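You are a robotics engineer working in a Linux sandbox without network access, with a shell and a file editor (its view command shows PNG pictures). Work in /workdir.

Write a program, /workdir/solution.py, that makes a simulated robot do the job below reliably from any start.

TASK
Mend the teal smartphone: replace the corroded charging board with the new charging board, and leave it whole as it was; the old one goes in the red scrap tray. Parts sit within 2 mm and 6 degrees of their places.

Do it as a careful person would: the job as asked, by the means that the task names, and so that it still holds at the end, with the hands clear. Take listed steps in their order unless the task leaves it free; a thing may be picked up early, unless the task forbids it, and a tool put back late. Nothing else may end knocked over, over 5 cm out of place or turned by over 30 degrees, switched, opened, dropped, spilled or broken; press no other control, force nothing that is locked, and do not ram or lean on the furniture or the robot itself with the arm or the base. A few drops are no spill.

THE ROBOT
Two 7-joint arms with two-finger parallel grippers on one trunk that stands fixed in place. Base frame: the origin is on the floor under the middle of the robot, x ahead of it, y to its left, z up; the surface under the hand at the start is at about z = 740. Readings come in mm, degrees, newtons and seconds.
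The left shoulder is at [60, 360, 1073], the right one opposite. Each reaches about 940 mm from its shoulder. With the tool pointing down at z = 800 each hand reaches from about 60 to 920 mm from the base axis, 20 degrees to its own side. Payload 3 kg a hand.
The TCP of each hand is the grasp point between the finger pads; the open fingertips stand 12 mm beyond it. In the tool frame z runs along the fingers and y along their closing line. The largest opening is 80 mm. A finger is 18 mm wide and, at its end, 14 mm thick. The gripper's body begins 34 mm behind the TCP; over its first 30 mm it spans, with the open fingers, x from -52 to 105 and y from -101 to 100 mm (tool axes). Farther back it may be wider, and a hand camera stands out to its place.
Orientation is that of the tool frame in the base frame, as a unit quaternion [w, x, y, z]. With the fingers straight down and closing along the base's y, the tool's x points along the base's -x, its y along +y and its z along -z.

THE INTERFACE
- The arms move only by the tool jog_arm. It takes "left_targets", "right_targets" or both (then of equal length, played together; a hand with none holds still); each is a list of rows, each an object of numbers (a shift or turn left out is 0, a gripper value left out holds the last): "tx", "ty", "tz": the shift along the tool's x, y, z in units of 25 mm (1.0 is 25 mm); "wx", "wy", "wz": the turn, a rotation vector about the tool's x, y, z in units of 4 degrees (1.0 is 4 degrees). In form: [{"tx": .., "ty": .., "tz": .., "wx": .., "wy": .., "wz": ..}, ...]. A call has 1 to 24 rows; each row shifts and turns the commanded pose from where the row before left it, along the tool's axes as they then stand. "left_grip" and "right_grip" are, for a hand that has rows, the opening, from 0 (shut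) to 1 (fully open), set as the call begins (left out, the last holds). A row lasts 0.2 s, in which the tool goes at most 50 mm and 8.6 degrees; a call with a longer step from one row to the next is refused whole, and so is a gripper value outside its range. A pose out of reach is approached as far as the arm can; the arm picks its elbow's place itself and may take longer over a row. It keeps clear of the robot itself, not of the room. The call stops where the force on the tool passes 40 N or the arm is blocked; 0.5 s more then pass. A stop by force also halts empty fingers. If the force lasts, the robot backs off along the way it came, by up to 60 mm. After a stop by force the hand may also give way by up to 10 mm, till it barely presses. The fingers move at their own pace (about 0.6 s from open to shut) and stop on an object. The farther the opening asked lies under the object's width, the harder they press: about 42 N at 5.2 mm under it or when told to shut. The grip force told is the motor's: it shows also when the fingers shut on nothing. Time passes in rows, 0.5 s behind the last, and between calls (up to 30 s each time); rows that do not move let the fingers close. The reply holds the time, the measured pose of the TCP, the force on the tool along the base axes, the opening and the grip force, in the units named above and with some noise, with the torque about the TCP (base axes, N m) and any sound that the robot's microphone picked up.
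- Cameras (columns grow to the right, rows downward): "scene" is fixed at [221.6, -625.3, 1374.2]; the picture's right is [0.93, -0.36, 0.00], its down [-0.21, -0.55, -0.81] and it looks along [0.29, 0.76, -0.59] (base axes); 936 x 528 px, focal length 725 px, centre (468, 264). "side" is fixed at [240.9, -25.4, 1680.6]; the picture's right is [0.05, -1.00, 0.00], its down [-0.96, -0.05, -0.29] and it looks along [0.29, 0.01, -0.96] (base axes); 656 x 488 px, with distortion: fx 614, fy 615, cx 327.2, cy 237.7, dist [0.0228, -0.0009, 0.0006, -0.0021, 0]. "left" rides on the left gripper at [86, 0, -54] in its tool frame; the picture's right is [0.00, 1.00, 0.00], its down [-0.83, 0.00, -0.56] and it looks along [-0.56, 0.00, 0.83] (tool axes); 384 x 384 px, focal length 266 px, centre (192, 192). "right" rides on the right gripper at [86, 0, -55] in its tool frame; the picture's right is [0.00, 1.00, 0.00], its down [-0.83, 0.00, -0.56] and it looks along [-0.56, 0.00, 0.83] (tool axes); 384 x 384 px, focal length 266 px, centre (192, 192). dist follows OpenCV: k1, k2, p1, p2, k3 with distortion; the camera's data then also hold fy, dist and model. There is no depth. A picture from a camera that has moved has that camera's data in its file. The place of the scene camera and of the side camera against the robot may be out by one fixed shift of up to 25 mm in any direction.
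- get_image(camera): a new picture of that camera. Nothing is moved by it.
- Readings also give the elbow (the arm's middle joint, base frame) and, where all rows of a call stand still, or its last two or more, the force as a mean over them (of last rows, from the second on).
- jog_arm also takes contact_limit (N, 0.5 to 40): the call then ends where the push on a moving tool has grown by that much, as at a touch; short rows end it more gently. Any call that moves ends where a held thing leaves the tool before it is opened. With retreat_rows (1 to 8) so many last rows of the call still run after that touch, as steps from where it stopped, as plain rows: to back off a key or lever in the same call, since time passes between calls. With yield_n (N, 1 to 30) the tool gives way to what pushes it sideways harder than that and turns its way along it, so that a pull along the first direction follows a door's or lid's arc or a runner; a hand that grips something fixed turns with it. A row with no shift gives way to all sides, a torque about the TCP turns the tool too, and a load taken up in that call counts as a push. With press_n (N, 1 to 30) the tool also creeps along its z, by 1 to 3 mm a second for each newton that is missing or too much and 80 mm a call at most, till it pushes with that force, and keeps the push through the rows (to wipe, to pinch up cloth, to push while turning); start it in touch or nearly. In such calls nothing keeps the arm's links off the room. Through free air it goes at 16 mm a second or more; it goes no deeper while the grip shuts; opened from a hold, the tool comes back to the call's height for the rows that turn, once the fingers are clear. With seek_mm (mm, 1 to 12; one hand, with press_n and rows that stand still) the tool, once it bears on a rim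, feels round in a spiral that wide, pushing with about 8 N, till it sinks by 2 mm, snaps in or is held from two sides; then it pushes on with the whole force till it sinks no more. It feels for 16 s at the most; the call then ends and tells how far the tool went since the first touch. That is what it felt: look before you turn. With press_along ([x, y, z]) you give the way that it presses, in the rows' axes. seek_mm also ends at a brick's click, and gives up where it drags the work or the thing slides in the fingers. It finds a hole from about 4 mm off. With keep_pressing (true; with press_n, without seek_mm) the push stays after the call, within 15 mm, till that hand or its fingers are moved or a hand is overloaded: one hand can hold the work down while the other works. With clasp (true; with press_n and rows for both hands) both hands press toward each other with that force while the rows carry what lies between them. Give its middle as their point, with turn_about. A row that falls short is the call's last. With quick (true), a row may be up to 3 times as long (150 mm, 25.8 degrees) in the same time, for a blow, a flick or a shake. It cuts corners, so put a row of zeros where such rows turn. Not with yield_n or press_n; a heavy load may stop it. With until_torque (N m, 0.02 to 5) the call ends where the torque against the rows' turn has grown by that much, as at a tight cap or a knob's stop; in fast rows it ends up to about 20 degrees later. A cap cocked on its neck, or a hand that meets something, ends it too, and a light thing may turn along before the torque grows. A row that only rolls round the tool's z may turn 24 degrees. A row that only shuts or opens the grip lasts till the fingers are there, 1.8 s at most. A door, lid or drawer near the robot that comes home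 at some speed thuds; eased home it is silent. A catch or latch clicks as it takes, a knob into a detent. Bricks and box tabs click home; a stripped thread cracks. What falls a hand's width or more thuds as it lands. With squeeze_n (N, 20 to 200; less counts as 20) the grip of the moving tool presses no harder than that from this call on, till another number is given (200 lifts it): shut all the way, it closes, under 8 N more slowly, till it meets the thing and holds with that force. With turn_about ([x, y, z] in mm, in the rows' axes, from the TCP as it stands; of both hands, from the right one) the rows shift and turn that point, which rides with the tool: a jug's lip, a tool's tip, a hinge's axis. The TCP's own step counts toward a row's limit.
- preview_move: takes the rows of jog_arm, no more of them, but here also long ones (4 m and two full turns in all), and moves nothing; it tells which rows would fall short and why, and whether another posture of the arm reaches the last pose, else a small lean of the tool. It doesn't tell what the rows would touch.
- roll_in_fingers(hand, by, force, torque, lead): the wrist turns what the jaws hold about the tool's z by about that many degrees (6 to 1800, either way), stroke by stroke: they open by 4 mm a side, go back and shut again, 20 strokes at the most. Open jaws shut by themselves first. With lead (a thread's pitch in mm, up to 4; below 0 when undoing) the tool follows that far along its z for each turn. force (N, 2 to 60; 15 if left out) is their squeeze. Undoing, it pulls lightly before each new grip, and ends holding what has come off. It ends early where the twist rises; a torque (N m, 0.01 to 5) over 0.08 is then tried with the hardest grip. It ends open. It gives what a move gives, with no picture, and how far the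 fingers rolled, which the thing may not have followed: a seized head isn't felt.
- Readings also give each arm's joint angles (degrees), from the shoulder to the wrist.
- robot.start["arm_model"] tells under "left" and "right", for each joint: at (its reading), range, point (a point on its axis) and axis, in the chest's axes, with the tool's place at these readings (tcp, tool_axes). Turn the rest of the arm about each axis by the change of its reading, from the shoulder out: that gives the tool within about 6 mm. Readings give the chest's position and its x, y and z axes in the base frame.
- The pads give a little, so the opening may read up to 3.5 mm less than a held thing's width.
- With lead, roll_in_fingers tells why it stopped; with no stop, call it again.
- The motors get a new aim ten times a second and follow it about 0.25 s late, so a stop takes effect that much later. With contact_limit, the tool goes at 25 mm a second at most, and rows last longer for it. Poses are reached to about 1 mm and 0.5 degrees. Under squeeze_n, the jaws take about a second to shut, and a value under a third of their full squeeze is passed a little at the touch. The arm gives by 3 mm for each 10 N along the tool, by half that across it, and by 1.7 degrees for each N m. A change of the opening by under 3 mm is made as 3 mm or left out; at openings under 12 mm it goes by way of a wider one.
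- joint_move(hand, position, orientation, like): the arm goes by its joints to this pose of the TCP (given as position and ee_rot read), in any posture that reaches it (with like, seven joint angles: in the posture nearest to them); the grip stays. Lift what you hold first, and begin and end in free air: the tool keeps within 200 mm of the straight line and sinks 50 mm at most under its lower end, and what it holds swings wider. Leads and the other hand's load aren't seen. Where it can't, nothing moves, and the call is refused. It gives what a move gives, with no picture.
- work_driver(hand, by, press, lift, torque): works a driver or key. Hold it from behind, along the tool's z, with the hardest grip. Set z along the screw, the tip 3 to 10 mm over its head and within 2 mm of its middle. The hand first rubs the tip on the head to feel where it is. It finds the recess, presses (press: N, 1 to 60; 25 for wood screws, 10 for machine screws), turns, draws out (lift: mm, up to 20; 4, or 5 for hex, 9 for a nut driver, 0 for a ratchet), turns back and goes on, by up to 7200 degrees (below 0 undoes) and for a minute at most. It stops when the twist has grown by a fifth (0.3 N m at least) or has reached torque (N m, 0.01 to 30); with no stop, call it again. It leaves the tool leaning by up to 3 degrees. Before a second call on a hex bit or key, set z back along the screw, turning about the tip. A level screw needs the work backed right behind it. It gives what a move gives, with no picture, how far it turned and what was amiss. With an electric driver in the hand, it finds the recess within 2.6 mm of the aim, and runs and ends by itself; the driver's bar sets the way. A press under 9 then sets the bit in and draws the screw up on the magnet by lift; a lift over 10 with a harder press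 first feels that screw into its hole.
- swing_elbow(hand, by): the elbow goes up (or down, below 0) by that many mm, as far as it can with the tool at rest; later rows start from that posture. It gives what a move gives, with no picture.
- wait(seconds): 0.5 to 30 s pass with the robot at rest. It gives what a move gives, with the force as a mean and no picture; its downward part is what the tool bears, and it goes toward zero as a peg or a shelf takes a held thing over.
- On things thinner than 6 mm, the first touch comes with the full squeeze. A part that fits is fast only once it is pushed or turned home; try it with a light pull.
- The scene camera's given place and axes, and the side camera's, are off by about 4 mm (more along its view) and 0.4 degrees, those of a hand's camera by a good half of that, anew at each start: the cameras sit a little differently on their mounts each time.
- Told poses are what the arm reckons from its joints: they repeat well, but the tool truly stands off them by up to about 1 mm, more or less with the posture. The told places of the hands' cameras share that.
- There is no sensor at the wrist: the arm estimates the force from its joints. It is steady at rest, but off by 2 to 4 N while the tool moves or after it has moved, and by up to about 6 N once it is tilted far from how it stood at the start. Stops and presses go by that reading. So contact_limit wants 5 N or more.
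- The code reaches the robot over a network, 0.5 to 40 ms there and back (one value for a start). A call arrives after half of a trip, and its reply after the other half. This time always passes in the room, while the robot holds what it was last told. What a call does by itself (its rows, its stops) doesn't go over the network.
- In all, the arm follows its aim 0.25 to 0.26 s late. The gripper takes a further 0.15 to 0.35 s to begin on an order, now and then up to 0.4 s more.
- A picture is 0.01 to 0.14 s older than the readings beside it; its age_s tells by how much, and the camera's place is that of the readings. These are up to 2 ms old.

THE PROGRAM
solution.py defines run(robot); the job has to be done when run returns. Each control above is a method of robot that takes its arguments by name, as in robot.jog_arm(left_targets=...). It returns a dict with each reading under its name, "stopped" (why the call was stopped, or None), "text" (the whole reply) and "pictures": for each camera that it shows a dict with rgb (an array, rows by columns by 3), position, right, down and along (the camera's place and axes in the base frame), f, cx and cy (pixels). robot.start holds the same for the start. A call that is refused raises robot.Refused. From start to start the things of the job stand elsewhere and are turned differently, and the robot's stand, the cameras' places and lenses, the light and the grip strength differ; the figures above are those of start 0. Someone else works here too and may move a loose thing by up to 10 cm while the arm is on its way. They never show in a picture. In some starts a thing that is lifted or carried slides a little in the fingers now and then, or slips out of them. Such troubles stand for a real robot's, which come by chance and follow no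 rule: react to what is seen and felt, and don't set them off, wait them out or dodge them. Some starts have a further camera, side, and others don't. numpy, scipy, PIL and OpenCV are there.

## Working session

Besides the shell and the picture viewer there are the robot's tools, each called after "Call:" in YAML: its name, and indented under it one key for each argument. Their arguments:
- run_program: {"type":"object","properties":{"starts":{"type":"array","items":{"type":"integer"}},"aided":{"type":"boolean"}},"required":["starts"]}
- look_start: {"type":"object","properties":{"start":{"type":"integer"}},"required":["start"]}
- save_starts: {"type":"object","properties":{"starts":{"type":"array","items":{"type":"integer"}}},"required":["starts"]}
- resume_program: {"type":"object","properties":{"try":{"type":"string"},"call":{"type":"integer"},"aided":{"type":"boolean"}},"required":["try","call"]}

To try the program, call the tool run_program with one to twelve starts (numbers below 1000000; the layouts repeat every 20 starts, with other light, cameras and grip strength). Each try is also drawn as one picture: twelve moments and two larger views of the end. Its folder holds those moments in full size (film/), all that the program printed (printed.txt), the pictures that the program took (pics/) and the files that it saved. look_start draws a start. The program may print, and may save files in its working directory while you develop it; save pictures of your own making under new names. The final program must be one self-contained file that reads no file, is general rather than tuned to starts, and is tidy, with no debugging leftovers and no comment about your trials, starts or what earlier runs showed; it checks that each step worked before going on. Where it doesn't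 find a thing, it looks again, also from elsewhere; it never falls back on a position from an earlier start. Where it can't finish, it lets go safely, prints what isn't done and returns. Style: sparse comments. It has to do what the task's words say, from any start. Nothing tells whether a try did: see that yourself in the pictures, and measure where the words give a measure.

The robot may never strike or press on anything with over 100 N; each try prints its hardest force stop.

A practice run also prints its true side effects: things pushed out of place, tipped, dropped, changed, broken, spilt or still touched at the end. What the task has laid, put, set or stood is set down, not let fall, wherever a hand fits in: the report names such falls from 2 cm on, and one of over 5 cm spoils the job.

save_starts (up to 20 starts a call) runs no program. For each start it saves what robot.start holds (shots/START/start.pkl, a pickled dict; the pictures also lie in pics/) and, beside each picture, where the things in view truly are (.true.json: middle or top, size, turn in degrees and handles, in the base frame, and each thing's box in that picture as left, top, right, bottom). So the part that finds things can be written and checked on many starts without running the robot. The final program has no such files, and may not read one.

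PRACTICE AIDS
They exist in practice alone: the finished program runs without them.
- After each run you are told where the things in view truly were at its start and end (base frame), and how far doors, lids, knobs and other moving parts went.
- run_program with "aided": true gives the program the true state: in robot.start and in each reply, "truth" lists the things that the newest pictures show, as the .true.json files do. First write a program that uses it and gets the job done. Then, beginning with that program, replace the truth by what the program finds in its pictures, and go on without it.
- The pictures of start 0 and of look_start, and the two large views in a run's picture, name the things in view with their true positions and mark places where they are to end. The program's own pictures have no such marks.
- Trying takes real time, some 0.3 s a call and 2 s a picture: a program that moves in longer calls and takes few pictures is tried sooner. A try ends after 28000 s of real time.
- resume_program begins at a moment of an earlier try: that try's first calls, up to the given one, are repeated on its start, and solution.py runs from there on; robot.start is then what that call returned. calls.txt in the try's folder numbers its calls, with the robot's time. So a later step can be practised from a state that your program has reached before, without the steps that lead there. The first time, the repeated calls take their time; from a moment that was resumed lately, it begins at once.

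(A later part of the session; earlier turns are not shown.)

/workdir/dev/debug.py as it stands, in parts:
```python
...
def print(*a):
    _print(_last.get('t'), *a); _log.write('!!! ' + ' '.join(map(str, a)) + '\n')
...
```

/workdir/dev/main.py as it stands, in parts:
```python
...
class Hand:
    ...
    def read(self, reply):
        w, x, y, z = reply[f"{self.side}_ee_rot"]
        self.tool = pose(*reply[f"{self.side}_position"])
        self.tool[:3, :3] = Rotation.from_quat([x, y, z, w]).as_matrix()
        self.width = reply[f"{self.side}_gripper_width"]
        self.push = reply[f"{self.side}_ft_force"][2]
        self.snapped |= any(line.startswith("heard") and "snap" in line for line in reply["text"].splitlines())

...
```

View /workdir/pics/z.png

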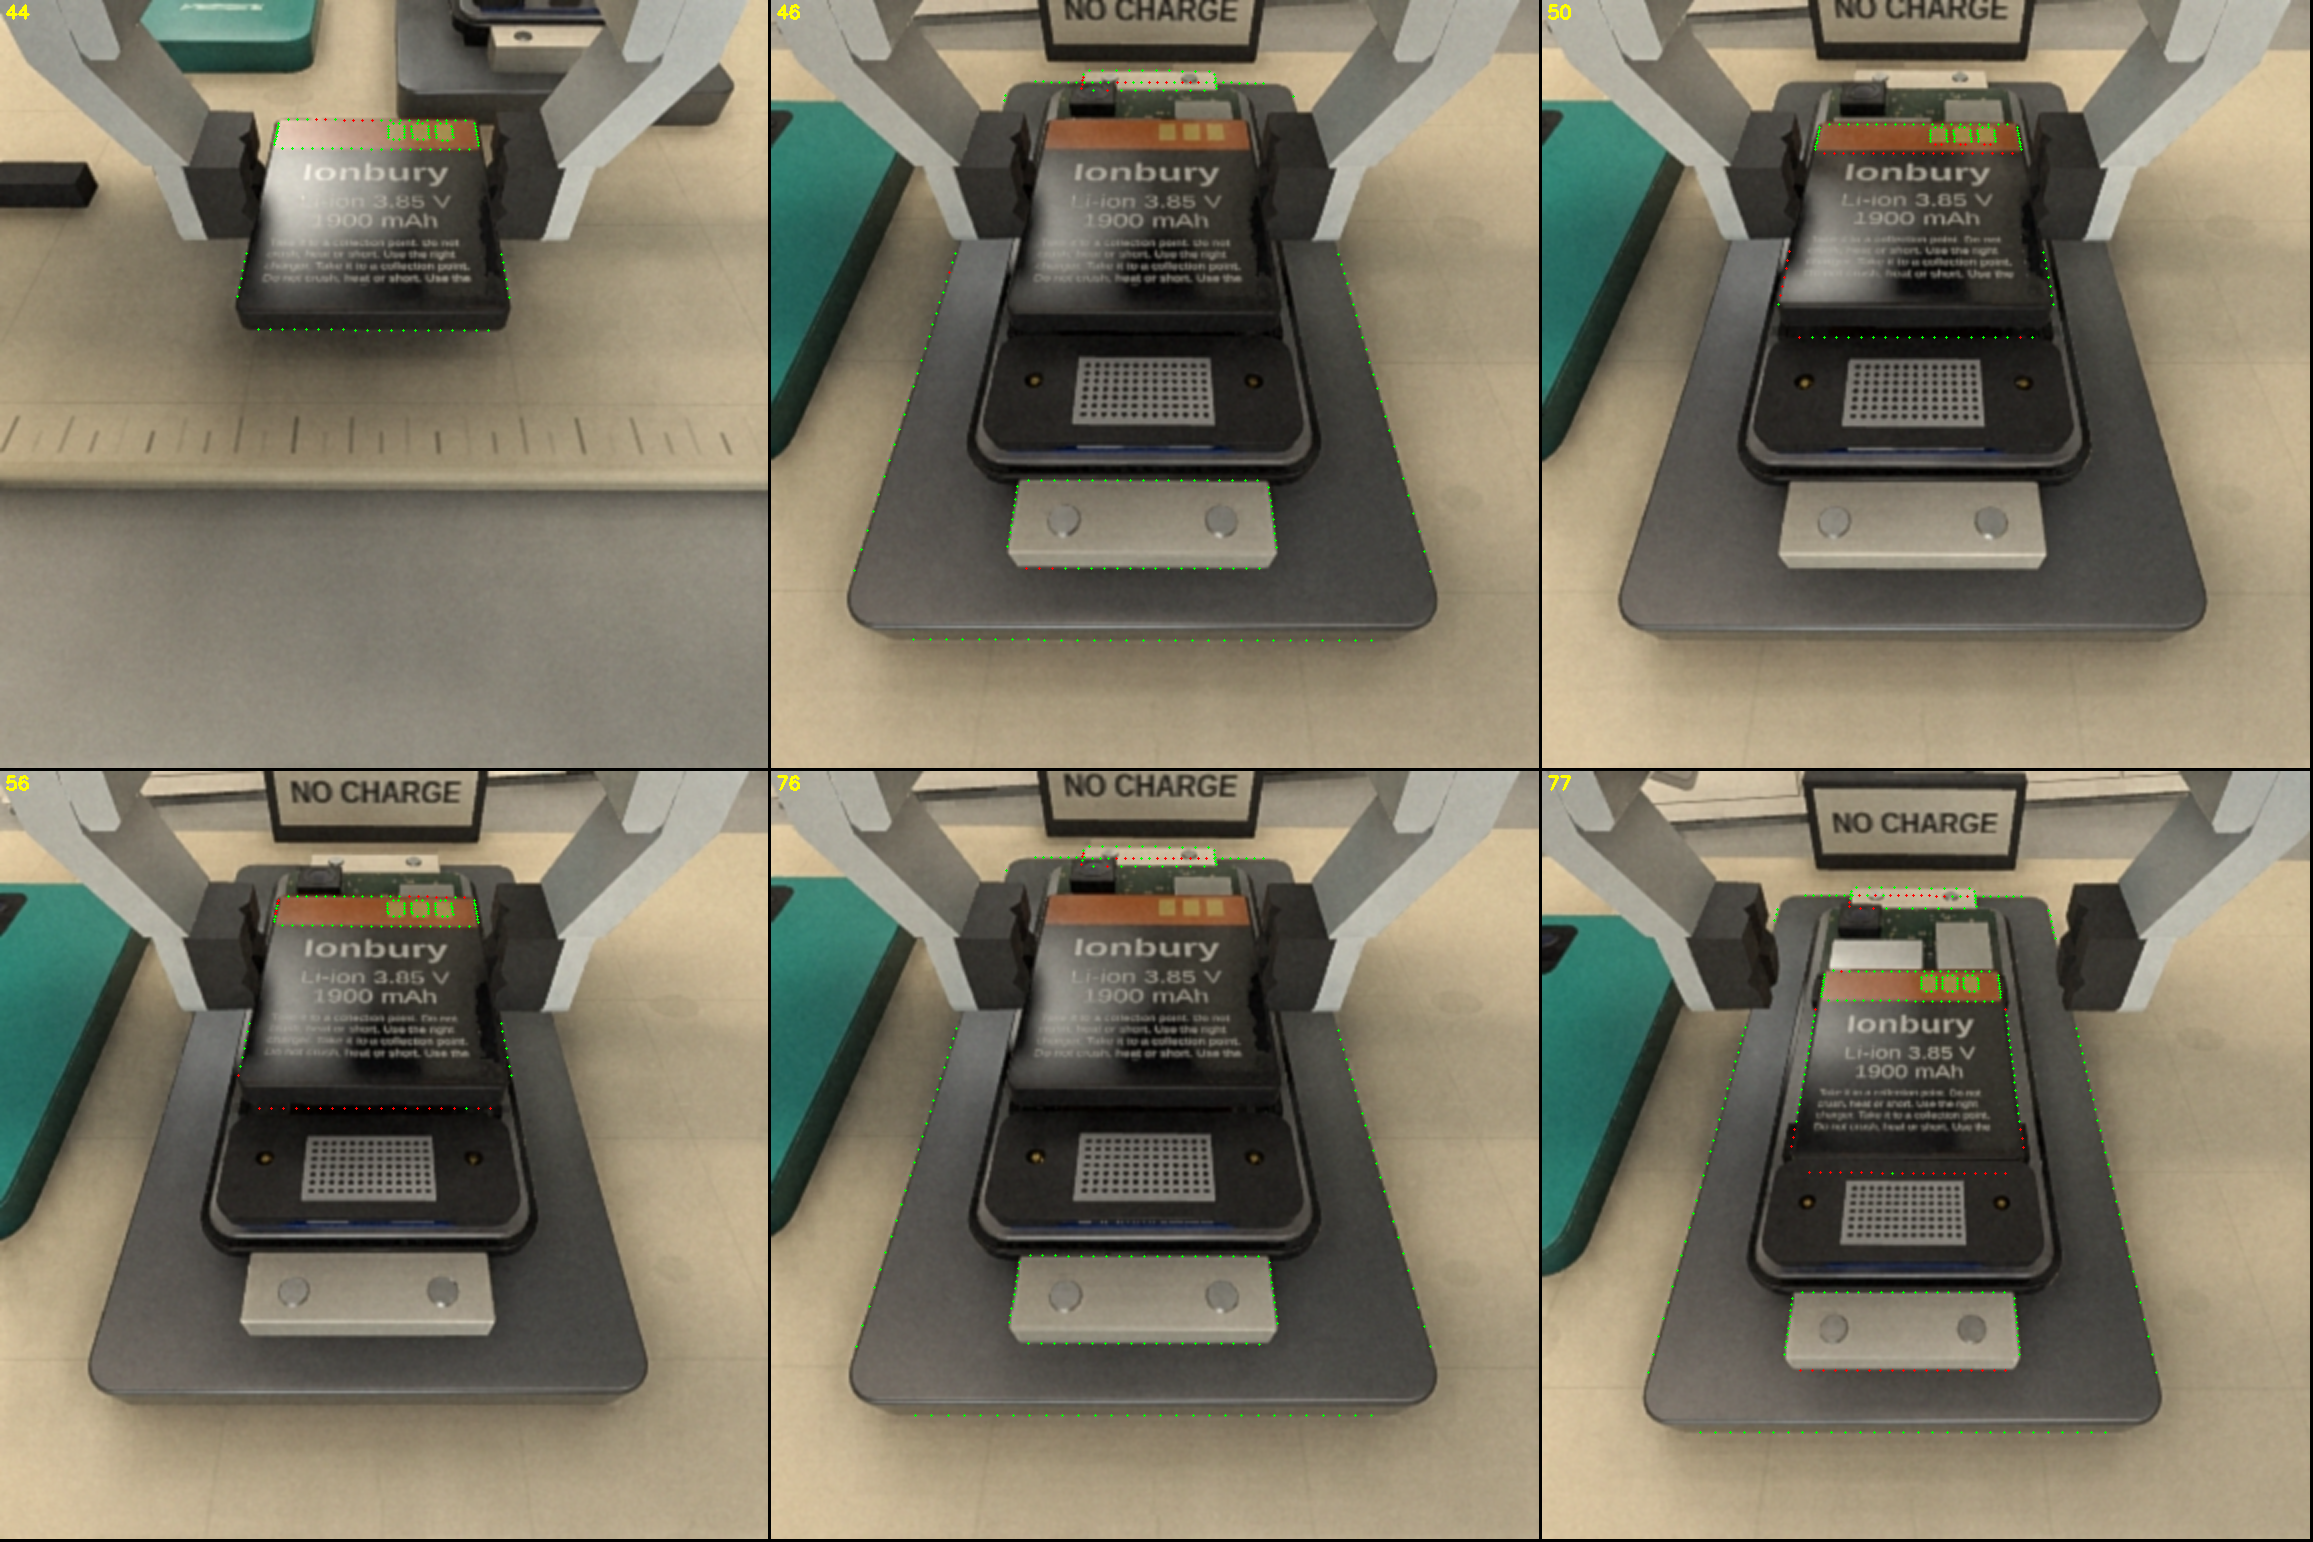

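```bash
cd /workdir; cat > dev/ins.py <<'EOF'
import sys,re,glob
for d in sorted(sum([glob.glob(f'/workdir/runs/{a}*') for a in sys.argv[2:]],[])):
    L=open(d+'/log.txt').read().split('\n'); out=[]
    for i,l in enumerate(L):
        if f'grip_on {sys.argv[1]}' in l: out.append('off'+re.sub(r'\s+',' ',l.split('off=')[1]))
        if f'align {sys.argv[1]}' in l:
            j=i+1; n=0
            while j<len(L) and ' lower ' not in L[j] and '!!!' not in L[j]: n+='stopped=st' in L[j]; j+=1
            out.append(f"bias{re.findall(r'[[].*?[]]',l)[0]} stops{n} "+L[j].split('->')[-1].strip())
        if f'check_seated {sys.argv[1]}' in l: out.append('seat'+re.sub(r'\s+',' ',L[i-1].split('d=')[1])[:13]+' s'+L[i-1].split(')')[1][:5])
    print(d.split('/')[-1],' | '.join(out))
EOF
for p in battery speaker housing "new board"; do echo $p; python3 dev/ins.py "$p" 014 019; done
```

```text
battery
014_start14 off[-0.6 -0.08 -0.06 -0.12 0.06 -0.22] | bias[0 0] stops2 0.56 F=0.7 | seat[-0.28 -0.12  s 0.85
014_start21 
014_start3 off[-0.64 -0.01 0.23 0.61 0.17 0.04] | bias[0 0] stops2 4.36 F=-1.2 | bias[0 0] stops2 4.61 F=2.4 | bias[0.70 0] stops0 0.48 F=2.4 | seat[ 0.1 -0.11 0 s 0.81
019_start21 off[-0.62 -0.02 0. 0.17 0.44 0.04] | bias[0 0] stops1 0.97 F=2.8 | seat[-0.08 -0.31  s 0.85
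019_start25 
019_start28 off[-0.71 0.03 -0.04 0.12 0.41 0.08] | bias[0 0] stops2 5.20 F=1.2 | bias[0 0] stops3 4.04 F=1.0 | off[-1.52 0.02 0.4 0.12 0.47 -0.08] | off[-0.67 0.01 -0.04 0.15 0.47 -0.2 ] | bias[0 0] stops3 4.32 F=0.1 | off[-0.29 0.03 0.64 -0.02 0.58 -0.02] | bias[0 0] stops1 0.64 F=4.7 | seat[ 0.1 -0.4 -0 s 0.83
019_start32 off[-0.08 0. 0.03 -0.06 0.21 0.23] | bias[0 0] stops0 0.81 F=2.7 | seat[-0.27 -0.12  s 0.85
019_start36 off[-0.21 -0.01 0.01 0.14 0.68 0.12] | bias[0 0] stops1 0.75 F=1.6 | seat[-0.13 0.03 - s 0.83
019_start40 off[ 0.24 -0.06 0.02 0.01 -0.04 -0.03] | bias[0 0] stops0 0.61 F=0.0 | seat[ 0.04 -0.4 - s 0.82
speaker
014_start14 off[-1.49 -0.11 2.34 0.2 -3.34 0.09] | bias[0 0] stops0 1.48 F=1.5 | seat[-0.13 -0.22  s 0.95
014_start21 
014_start3 off[-0.36 -0.06 1.12 0.55 -2.93 0.25] | bias[0 0] stops0 2.05 F=4.7 | seat[-0.14 -0.11  s 0.90
019_start21 off[-0.8 -0. 0.66 -0.03 -3.33 0.01] | bias[0 0] stops0 1.53 F=5.6 | seat[-0.17 -0. 0. s 0.94
019_start25 
019_start28 off[-1.59 0.11 0.79 -0.64 -3.06 -0.2 ] | bias[0 0] stops0 1.95 F=5.7 | seat[ 0.1 -0.06 0 s 0.90
019_start32 off[-0.19 0.07 1.1 -0.8 0.65 -0.29] | bias[0 0] stops0 1.13 F=5.4 | seat[-0.2 0. -0.0 s 0.92
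019_start36 off[-1.42 0. 1.14 -0.2 -3.11 0.04] | bias[0 0] stops3 2.22 F=2.1 | seat[-0.24 -0.08  s 0.91
019_start40 off[-1.53 -0.05 1. 0.08 -3.34 -0.24] | bias[0 0] stops0 1.46 F=4.1 | seat[-0.23 -0.09  s 0.94
housing
014_start14 off[ 0.21 0.03 1.45 -0.25 -0.05 -0.24] | bias[0 0] stops0 2.58 F=1.9 | seat[-0.01 -0.1 0 s 1.00
014_start21 
014_start3 off[ 0.26 -0.02 0.02 0.01 -0.27 0.15] | bias[0 0] stops1 1.90 F=5.4 | seat[ 0.07 -0.06  s 0.99
019_start21 off[ 0.04 -0.01 0.36 0.05 0.06 -0.1 ] | bias[0 0] stops0 1.60 F=8.7 | seat[-0. -0.04 -0 s 1.00
019_start25 
019_start28 off[-0.65 0.08 0.15 -0.24 0.36 -0.17] | bias[0 0] stops0 1.53 F=9.5 | seat[-0.12 -0.02  s 0.99
019_start32 off[ 0.58 -0.01 0.36 0.2 0.13 -0.2 ] | bias[0 0] stops0 2.17 F=4.7 | seat[-0.01 0.05 0 s 1.00
019_start36 off[ 0.32 -0.03 -0.11 -0.29 0.59 0.01] | bias[0 0] stops0 1.66 F=4.5 | seat[-0.03 -0.12  s 0.98
019_start40 off[-0.66 -0.07 0.17 -0. -0.06 -0.27] | bias[0 0] stops1 2.06 F=5.8 | seat[-0.06 -0.11  s 1.00
new board
014_start14 off[-0.11 -0.11 1.05 0.49 -0.77 0.08] | bias[0 0] stops0 1.60 F=1.9 | seat[ 0.39 -0.04  s 0.93
014_start21 
014_start3 off[ 0.06 0.2 -2.63 -9.06 -0.76 0.53] | off[-1.09 -0.1 -2.27 9.9 -0.05 -0.2 ] | off[-1.09 -0.04 -1.05 6.14 -0.3 -0.09] | bias[0 0] stops0 1.29 F=6.4 | seat[ 0.62 -0.23  s 0.88
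019_start21 off[-0.38 -0.04 0.54 0.69 0.02 0.06] | bias[0 0] stops0 0.49 F=2.9 | seat[-0.01 0.43 0 s 0.90
019_start25 
019_start28 off[ 1.37 0.03 -0.51 0.42 0.22 0.07] | bias[0 0] stops1 1.72 F=6.1 | seat[ 0.05 -0.62  s 0.92
019_start32 off[-1.05 0.03 -0.8 0.34 -0.25 0.07] | bias[0 0] stops0 0.67 F=4.1 | seat[-0.16 -0.21  s 0.89
019_start36 off[ 0.43 0.02 -1.08 -0.01 0.14 0.11] | bias[0 0] stops0 1.28 F=4.1 | seat[ 0.2 -0.4 0. s 0.90
019_start40 off[ 1.03 -0.09 -1.8 9.06 -0.01 -0.22] | bias[0 0] stops0 0.79 F=1.0 | seat[ 0.43 -0.1 - s 0.91/workdir/dev/ins.py:9: FutureWarning: Possible nested set at position 1
  out.append(f"bias{re.findall(r'[[].*?[]]',l)[0]} stops{n} "+L[j].split('->')[-1].strip())
/workdir/dev/ins.py:9: FutureWarning: Possible nested set at position 1
  out.append(f"bias{re.findall(r'[[].*?[]]',l)[0]} stops{n} "+L[j].split('->')[-1].strip())
/workdir/dev/ins.py:9: FutureWarning: Possible nested set at position 1
  out.append(f"bias{re.findall(r'[[].*?[]]',l)[0]} stops{n} "+L[j].split('->')[-1].strip())
/workdir/dev/ins.py:9: FutureWarning: Possible nested set at position 1
  out.append(f"bias{re.findall(r'[[].*?[]]',l)[0]} stops{n} "+L[j].split('->')[-1].strip())
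```

```bash
cd /workdir; ls; wc -l dev/main.py dev/debug.py; sed -n 1,330p dev/main.py
```

```text
dev
pics
runs
shots
solution.py
start0
  845 dev/main.py
   72 dev/debug.py
  917 total
"""Replace the charging board of the clamped teal smartphone.

Things are found by fitting edge models to the hand camera's pictures. Lengths are in mm and angles in
degrees; a pose is a 4x4 matrix in the base frame, and a thing's origin is the middle of its underside.
"""
import itertools
import math
from dataclasses import dataclass

import cv2
import numpy as np
from numpy.linalg import inv, norm
from scipy.spatial.transform import Rotation


def pose(x=0.0, y=0.0, z=0.0, yaw=0.0):
    T = np.eye(4)
    T[:3, :3] = Rotation.from_euler("z", yaw, degrees=True).as_matrix()
    T[:3, 3] = x, y, z
    return T


def nudged(T, step):
    """T shifted by step[:3] and turned about its own origin by step[3:], in base axes."""
    out = T.copy()
    out[:3, :3] = Rotation.from_rotvec(np.array(step[3:], float), degrees=True).as_matrix() @ T[:3, :3]
    out[:3, 3] += step[:3]
    return out


def gap(T, origin):
    turn = Rotation.from_matrix(T[:3, :3] @ origin[:3, :3].T).as_rotvec(degrees=True)
    return np.r_[T[:3, 3] - origin[:3, 3], turn]


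def apply(T, points):
    return np.asarray(points, float) @ T[:3, :3].T + T[:3, 3]


def raised(T, height):
    return pose(z=height) @ T


def at_height(T, z):
    return raised(T, z - T[2, 3])


def wrapped(angle):
    return (angle + 180) % 360 - 180


def yaw_of(T):
    return math.degrees(math.atan2(T[1, 0] - T[0, 1], T[0, 0] + T[1, 1]))


def tilt_of(T):
    return math.degrees(math.acos(np.clip(T[2, 2], -1, 1)))


def level(T):
    return pose(*T[:3, 3], yaw_of(T))


# Colour steps from the outside of an edge to its inside.
DARK, LIGHT, ANY = (-1, -1, -1), (1, 1, 1), (0, 0, 0)
TEAL, BLUE, RED = (-1.4, 0.8, 0.6), (-1, -0.2, 1.2), (0.6, -1, -0.8)
GOLD, ORANGE, YELLOW = (1, 0.8, -0.7), (1, 0.1, -0.7), (0, 1, 0.2)


def edge(a, b, out, tone, wall=0.0, count=None):
    """Rows of point, direction, outward normal, tone and height of the wall under the edge."""
    a, b = np.array(a, float), np.array(b, float)
    length = norm(b - a)
    count = count or int(np.clip(length, 2, 10 + length / 4))
    points = a + np.outer((np.arange(count) + 0.5) / count, b - a)
    rest = np.r_[(b - a) / length, out, np.array(tone) / max(norm(tone), 1), wall]
    return np.hstack([points, np.tile(rest, (count, 1))])


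def rect(x0, x1, y0, y1, z, tone, wall=0.0, corner=0.6, sides="nfrl"):
    """The near, far, right and left edges of a rectangle."""
    c = corner
    lines = {"n": ((x0, y0 + c), (x0, y1 - c), (-1, 0)), "f": ((x1, y0 + c), (x1, y1 - c), (1, 0)),
             "r": ((x0 + c, y0), (x1 - c, y0), (0, -1)), "l": ((x0 + c, y1), (x1 - c, y1), (0, 1))}
    return np.vstack([edge((*a, z), (*b, z), (*out, 0), tone, wall) for a, b, out in map(lines.get, sides)])


def arc(x, y, z, radius, tone, count, wall=0.0, start=0, span=360):
    rows = []
    for a in np.radians(start + span * (np.arange(count) + 0.5) / count):
        out = np.array([math.cos(a), math.sin(a), 0])
        mid, side = (x, y, z) + radius * out, 0.1 * np.array([-out[1], out[0], 0])
        rows.append(edge(mid - side, mid + side, out, tone, wall, 1))
    return np.vstack(rows)


def rounded(x, y, z, radius, tone, wall):
    corners = [arc(a * (x - radius), b * (y - radius), z, radius, tone, 4, wall, 90 * k, 90)
               for k, (a, b) in enumerate(((1, 1), (-1, 1), (-1, -1), (1, -1)))]
    return np.vstack([rect(-x, x, -y, y, z, tone, wall, radius), *corners])


def placed(edges, T):
    out = edges.copy()
    out[:, :3] = apply(T, edges[:, :3])
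    out[:, 3:6], out[:, 6:9] = edges[:, 3:6] @ T[:3, :3].T, edges[:, 6:9] @ T[:3, :3].T
    return out


def both_sides(*edges):
    half = np.vstack(edges)
    return np.vstack([half, placed(half, np.diag([1.0, -1, 1, 1]))])


@dataclass(eq=False)
class Thing:
    name: str
    size: tuple
    edges: np.ndarray
    seat: tuple = (0, 0, 0)  # in the clamp's frame
    key: tuple = (0, 0, 0)  # the point that has to meet its guides
    lead: float = 0.0  # height over the seat at which it meets them
    slack: float = 2.0  # it is in its guides once it is this close to the seat
    tip: float = 1.0  # height of the fingertips over its underside when gripped
    turn: float = 0.0  # the hand's yaw against it
    snaps: bool = False
    least: tuple = (0, 0, 0)  # bounds on the shares of blue-green, rusty and red in its looks
    most: tuple = (1, 1, 1)

    @property
    def span(self):
        return self.size[0 if self.turn else 1]

    def corners(self, margin=0.0):
        x, y, z = self.size
        return np.array([(a * (x / 2 + margin), b * (y / 2 + margin), c) for a in (-1, 1) for b in (-1, 1) for c in (0, z)])


FINGERS = both_sides(edge((9, 49.24, -2.5), (9, 49.05, 8), (0, 1, 0), DARK, count=14),
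                     edge((6, 48.45, -5.3), (-7, 48.5, -5.3), (0, 1, 0), DARK, count=14),
                     edge((9, 41.5, 9.35), (9, 48, 9.35), (0, 0, 1), DARK, count=10),
                     edge((-9, 41.5, -5.3), (-9, 47, -5.3), (0, 0, -1), DARK, count=5))
JAW = np.vstack([rect(-74, -62.1, -20, 20, 17.05, LIGHT, 6.95, sides="nlr"), rect(-74, -62.1, -20, 20, 17.05, LIGHT, sides="f")])
BOARD = both_sides(rect(-6.87, -3.2, 12.73, 20.85, 0.8, GOLD), rect(-7.5, -3.2, -4.3, 4.3, 4, DARK, sides="l"))

CLAMP = Thing("phone", (166, 92, 27), np.vstack([
    rect(-82.8, 82.8, -45.85, 45.85, 9.4, DARK, 9, 7), JAW, placed(JAW, pose(yaw=180))[::2]]))
TRAY = Thing("scrap tray", (100, 76, 20), rounded(50, 38, 19.2, 8.2, RED, 13.6), least=(0, 0, 0.4))
HOUSING = Thing("housing", (124, 60, 9), np.vstack([
    rounded(61.85, 29.9, 8.45, 8, TEAL, 9), rect(28.6, 55.4, 6.6, 23.3, 9, -np.array(TEAL), corner=4),
    arc(35.25, 15, 9, 2.1, LIGHT, 8)]), seat=(0, 0, 18), lead=7.5, slack=2.5, tip=2.0, snaps=True, least=(0.2, 0, 0))
BATTERY = Thing("battery", (59, 46, 5), np.vstack([
    rect(-29.3, 17.4, -22.9, 22.9, 5, DARK, 4.85, 2, "nlr"), rect(17.4, 28.9, -22.1, 22.1, 5, ORANGE, corner=1),
    *(rect(20.9, 27.4, y - 1.85, y + 1.85, 5, YELLOW) for y in (-4.4, -9.7, -15))]), seat=(-9, 0, 20), lead=5.0, slack=1.0, tip=0.8)
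SPEAKER = Thing("speaker", (21, 50, 6), np.vstack([
    rect(-10.4, 10.4, -24.8, 24.8, 6, DARK, 6, 3.5, "flr"), edge((-10.4, -11, 6), (-10.4, 11, 6), (-1, 0, 0), DARK, 1.3),
    rect(-7.45, 5.85, -11.1, 11.1, 6, LIGHT),
    both_sides(edge((-10.4, 16, 6), (-10.4, 21.5, 6), (-1, 0, 0), DARK, 5.75), arc(1.05, 18, 6, 1.55, DARK, 12))]),
    seat=(-49.2, 0, 19), key=(1, 0, 0), lead=5.5, tip=1.3, snaps=True)
OLD = Thing("corroded board", (15, 46, 4), np.vstack([BOARD, BOARD, rect(-7.5, 7.5, -22.8, 22.8, 0.8, ANY, 0.8, 1.5)]),
            seat=(-50.6, 0, 19), tip=1.9, turn=90, least=(0.03, 0.05, 0), most=(1, 1, 0.2))
NEW = Thing("new board", (15, 46, 4), np.vstack([BOARD, both_sides(
    rect(-7.5, 7.5, -22.8, 22.8, 0.8, BLUE, 0.8, 1.5, "l"), rect(-7.5, 7.5, -11.25, 11.25, 4, GOLD, corner=1, sides="l"),
    edge((7.5, 13.5, 0.8), (7.5, 21.5, 0.8), (1, 0, 0), BLUE, 0.8),
    *(arc(x, y, 4, 1.1, DARK, 4, start=45) for x in (2.53, -1.84) for y in (2.2, 6.6)))]),
    seat=(-50.6, 0, 19), key=(2.5, 0, 0), lead=5.5, tip=1.9, turn=90, least=(0.1, 0, 0), most=(1, 0.05, 1))
CLOSED = Thing("phone", CLAMP.size, np.vstack([CLAMP.edges, placed(HOUSING.edges, pose(*HOUSING.seat))]))

DOWN = np.diag([-1.0, 1, -1, 1])
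FINGERTIP = 12.0
MAT_GUESS = 746.0
CARRY = 32.0  # height of a carried part over the mat
REACH = 790.0
FOUND, SURE = 0.55, 0.68  # shares of a model's edges that have to agree with the picture


class Mishap(Exception):
    """A step did not work."""


class View:
    def __init__(self, picture):
        self.rgb = cv2.GaussianBlur(picture["rgb"].astype(np.float32), (0, 0), 0.6)
        self.f, self.centre = picture["f"], np.array([picture["cx"], picture["cy"]]) - 0.5
        self.T = pose(*picture["position"])
        self.T[:3, :3] = Rotation.from_matrix(np.column_stack([picture[k] for k in ("right", "down", "along")])).as_matrix()
        self.hidden = np.zeros(self.rgb.shape[:2], np.uint8)

    def project(self, points):
        q = (points - self.T[:3, 3]) @ self.T[:3, :3]
        return self.f * q[..., :2] / np.maximum(q[..., 2:], 1.0) + self.centre

    def hide(self, corners):
        cv2.fillConvexPoly(self.hidden, cv2.convexHull(np.round(self.project(corners)).astype(np.int32)), 1)

    def hide_fingers(self, tool, width):
        rings = ((11, 9.6, (0.3, 15)), (-6.6, 9.6, (0.3, 16)), (-6.6, 9.6, (8.3, 16)), (-34, 13, (13, 30)))
        for side, part in itertools.product((1, -1), (rings[:2], rings[2:])):
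            self.hide(apply(tool, [(x, side * (width / 2 + y), z) for z, w, ys in part for x in (-w, w) for y in ys]))

    def sees(self, uv):
        h, w = self.hidden.shape
        u, v = np.round(uv[..., 0]).astype(int), np.round(uv[..., 1]).astype(int)
        return (u > 3) & (u < w - 4) & (v > 3) & (v < h - 4) & (self.hidden[v.clip(0, h - 1), u.clip(0, w - 1)] == 0)

    def sample(self, uv):
        uv = uv.astype(np.float32)
        return cv2.remap(self.rgb, uv[..., 0], uv[..., 1], cv2.INTER_CUBIC, borderMode=cv2.BORDER_REPLICATE)

    def plan(self, T, cells, step):
        """The picture redrawn on the plane of T (rows along x, columns along y), and where it shows that plane."""
        axis = step * np.arange(-cells, cells + 1)
        x, y = np.meshgrid(axis, axis, indexing="ij")
        uv = self.project(apply(T, np.dstack([x, y, 0 * x])))
        return self.sample(uv), self.sees(uv)

    def outline(self, edges, T):
        """Edge points as seen from here: a wall that faces the camera ends at its foot."""
        e = placed(edges, T)
        points, along, out = e[:, :3], e[:, 3:6], e[:, 6:9]
        points -= np.outer((((self.T[:3, 3] - points) * out).sum(1) > 0) * e[:, 12], T[:3, 2])
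        uv = self.project(points)
        tangent = self.project(points + 0.1 * along) - uv
        tangent /= norm(tangent, axis=1, keepdims=True) + 1e-9
        normal = tangent[:, ::-1] * (1, -1)
        normal *= np.sign(((self.project(points + 0.1 * out) - uv) * normal).sum(1))[:, None]
        return points, uv, normal, tangent

    def match(self, edges, T, reach):
        """For each edge point, how many pixels outward the picture's edge lies, and how clear it is."""
        points, uv, normal, tangent = self.outline(edges, T)
        ks = np.arange(-reach - 1, reach + 1.1, 0.5)
        line = uv[:, None] + ks[None, :, None] * normal[:, None]
        colour = (self.sample(line + 0.5 * tangent[:, None]) + self.sample(line - 0.5 * tangent[:, None])) / 2
        change, tone = colour[:, :-2] - colour[:, 2:], edges[:, 9:12]
        step = np.where(tone.any(1)[:, None], np.einsum("nkc,nc->nk", change, tone), norm(change, axis=2))
        mid, ks = step[:, 1:-1], ks[2:-2]
        peaks = np.where((mid >= step[:, :-2]) & (mid > step[:, 2:]), mid, 0)
        n, i = np.arange(len(uv)), (peaks * np.exp(-0.7 * (ks / reach) ** 2)).argmax(1)
        a, b, c = step[n, i], step[n, i + 1], step[n, i + 2]
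        offset = ks[i] + 0.25 * np.clip((c - a) / np.maximum(2 * b - a - c, 1e-6), -1, 1)
        seen = self.sees(uv) & self.sees(uv + 2 * normal) & self.sees(uv - 2 * normal)
        return points, uv, normal, offset, np.clip((peaks[n, i] - 2.5) / 10, 0, 1) * seen, seen

    def fit(self, edges, guess, spread, starts=None, reaches=(6, 4, 2.5, 1.5, 1.5)):
        """The pose near guess that best puts the edges on the picture's, and the share of them that agree."""
        prior, results = 1 / np.asarray(spread, float) ** 2, []
        for T in starts or [guess]:
            for reach in reaches:
                points, uv, normal, offset, weight, seen = self.match(edges, T, reach)
                slope = np.stack([((self.project(points + 0.01 * e) - uv) * normal).sum(1) * 100 for e in np.eye(3)], 1)
                J = np.hstack([slope, np.radians(np.cross(points - T[:3, 3], slope))])
                step, error = np.zeros(6), gap(T, guess)
                for scale in np.array([2, 1, 0.6, 0.4, 0.3]) * reach:
                    w = weight / (1 + ((offset - J @ step) / scale) ** 2) ** 2
                    step = np.linalg.solve(J.T * w @ J + np.diag(prior), J.T * w @ offset - prior * error)
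                T = nudged(T, step)
            agree = np.minimum(4 * weight, 1) / (1 + ((offset - J @ step) / 0.9) ** 4)
            results.append((T, agree.sum() / max(seen.sum(), 0.4 * len(edges))))
        return max(results, key=lambda result: result[1])

    def candidates(self, thing, around, radius, count=10):
        """Level poses near around at which the thing's edges run the way the picture's do."""
        edges = thing.edges[::len(thing.edges) // 70 + 1]
        step = max(0.9, max(thing.size) / 60)
        cells, pad = int(radius / step), int(norm(thing.size[:2]) / 2 / step) + 2
        origin, slopes, maps = pose(*around[:3, 3]), {}, {}

        def response(z, tone, sector):
            if z not in slopes:
                plan, seen = self.plan(raised(origin, z), cells + pad, step)
                plan, seen = cv2.GaussianBlur(plan, (0, 0), 0.7), cv2.erode(seen.astype(np.uint8), None)
                slopes[z] = np.stack(np.gradient(plan, axis=(0, 1))) * seen[None, :, :, None]
            if (z, tone, sector) not in maps:
                g = slopes[z] @ np.float32(tone) if any(tone) else slopes[z][..., 2]
                inward = -math.cos(sector * math.pi / 8) * g[0] - math.sin(sector * math.pi / 8) * g[1]
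                agree = (np.maximum(inward, 0) if any(tone) else np.abs(inward)) / (np.hypot(*g) + 3)
                maps[z, tone, sector] = cv2.dilate((200 * agree ** 3).astype(np.uint8), np.ones((2, 2)))
            return maps[z, tone, sector]

        yaws, n = np.arange(0, 360, 5), 2 * cells + 1
        score = np.zeros((len(yaws), n, n), np.uint16)
        for k, yaw in enumerate(yaws):
            for e in placed(edges, pose(yaw=yaw)):
                i, j = (np.round(e[:2] / step + 0.5) + pad).astype(int)
                sector = round(math.atan2(e[7], e[6]) * 8 / math.pi) % 16
                score[k] += response(round(e[2]), tuple(e[9:12]), sector)[i:i + n, j:j + n]
        poses = []
        for _ in range(count):
            k, i, j = np.unravel_index(score.argmax(), score.shape)
            poses.append(origin @ pose((i - cells) * step, (j - cells) * step, 0, yaws[k]))
            score[np.arange(k - 3, k + 4) % len(yaws), max(i - 5, 0):i + 6, max(j - 5, 0):j + 6] = 0
        return poses

    def colours(self, T, length, width):
        """Red, green and blue at a grid of points on a patch of the plane of T, as far as it is in view."""
        grid = np.mgrid[-0.5:0.5:24j, -0.5:0.5:24j, 0:1].reshape(3, -1).T * (length, width, 0)
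        uv = self.project(apply(T, grid))
        return self.sample(uv[None])[0][self.sees(uv)].T

    def colour_fits(self, thing, T):
        red, green, blue = self.colours(T @ pose(z=thing.size[2] / 2), 0.8 * thing.size[0], 0.9 * thing.size[1])
        kinds = np.maximum(green, blue) > 1.2 * red + 5, (red > 1.5 * blue + 5) & (green < 0.75 * red), red > 1.7 * green
        shares = np.sum(kinds, axis=1) / max(len(red), 1)
        return (thing.least <= shares).all() and (shares <= thing.most).all()

    def find(self, thing, around, radius, spread):
        fits = [self.fit(thing.edges, T, spread) for T in self.candidates(thing, around, radius)]
        fits = [fit for fit in fits if self.colour_fits(thing, fit[0])]
        return max(fits, key=lambda fit: fit[1], default=(around, 0.0))


class Hand:
    MOUNT = np.array([[0, -0.8269, -0.5623, 85.5], [1, 0, 0, 0], [0, -0.5623, 0.8269, -54.5], [0, 0, 0, 1]])

    def __init__(self, robot, side):
        self.robot, self.side, self.sign = robot, side, 1 if side == "left" else -1
        self.snapped = False
        self.read(robot.start)
        self.aim = self.tool
        self.mount = None
        self.held = None

    def read(self, reply):
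        w, x, y, z = reply[f"{self.side}_ee_rot"]
        self.tool = pose(*reply[f"{self.side}_position"])
        self.tool[:3, :3] = Rotation.from_quat([x, y, z, w]).as_matrix()
        self.width = reply[f"{self.side}_gripper_width"]
        self.push = reply[f"{self.side}_ft_force"][2]
        self.snapped |= any(line.startswith("heard") and "snap" in line for line in reply["text"].splitlines())
```

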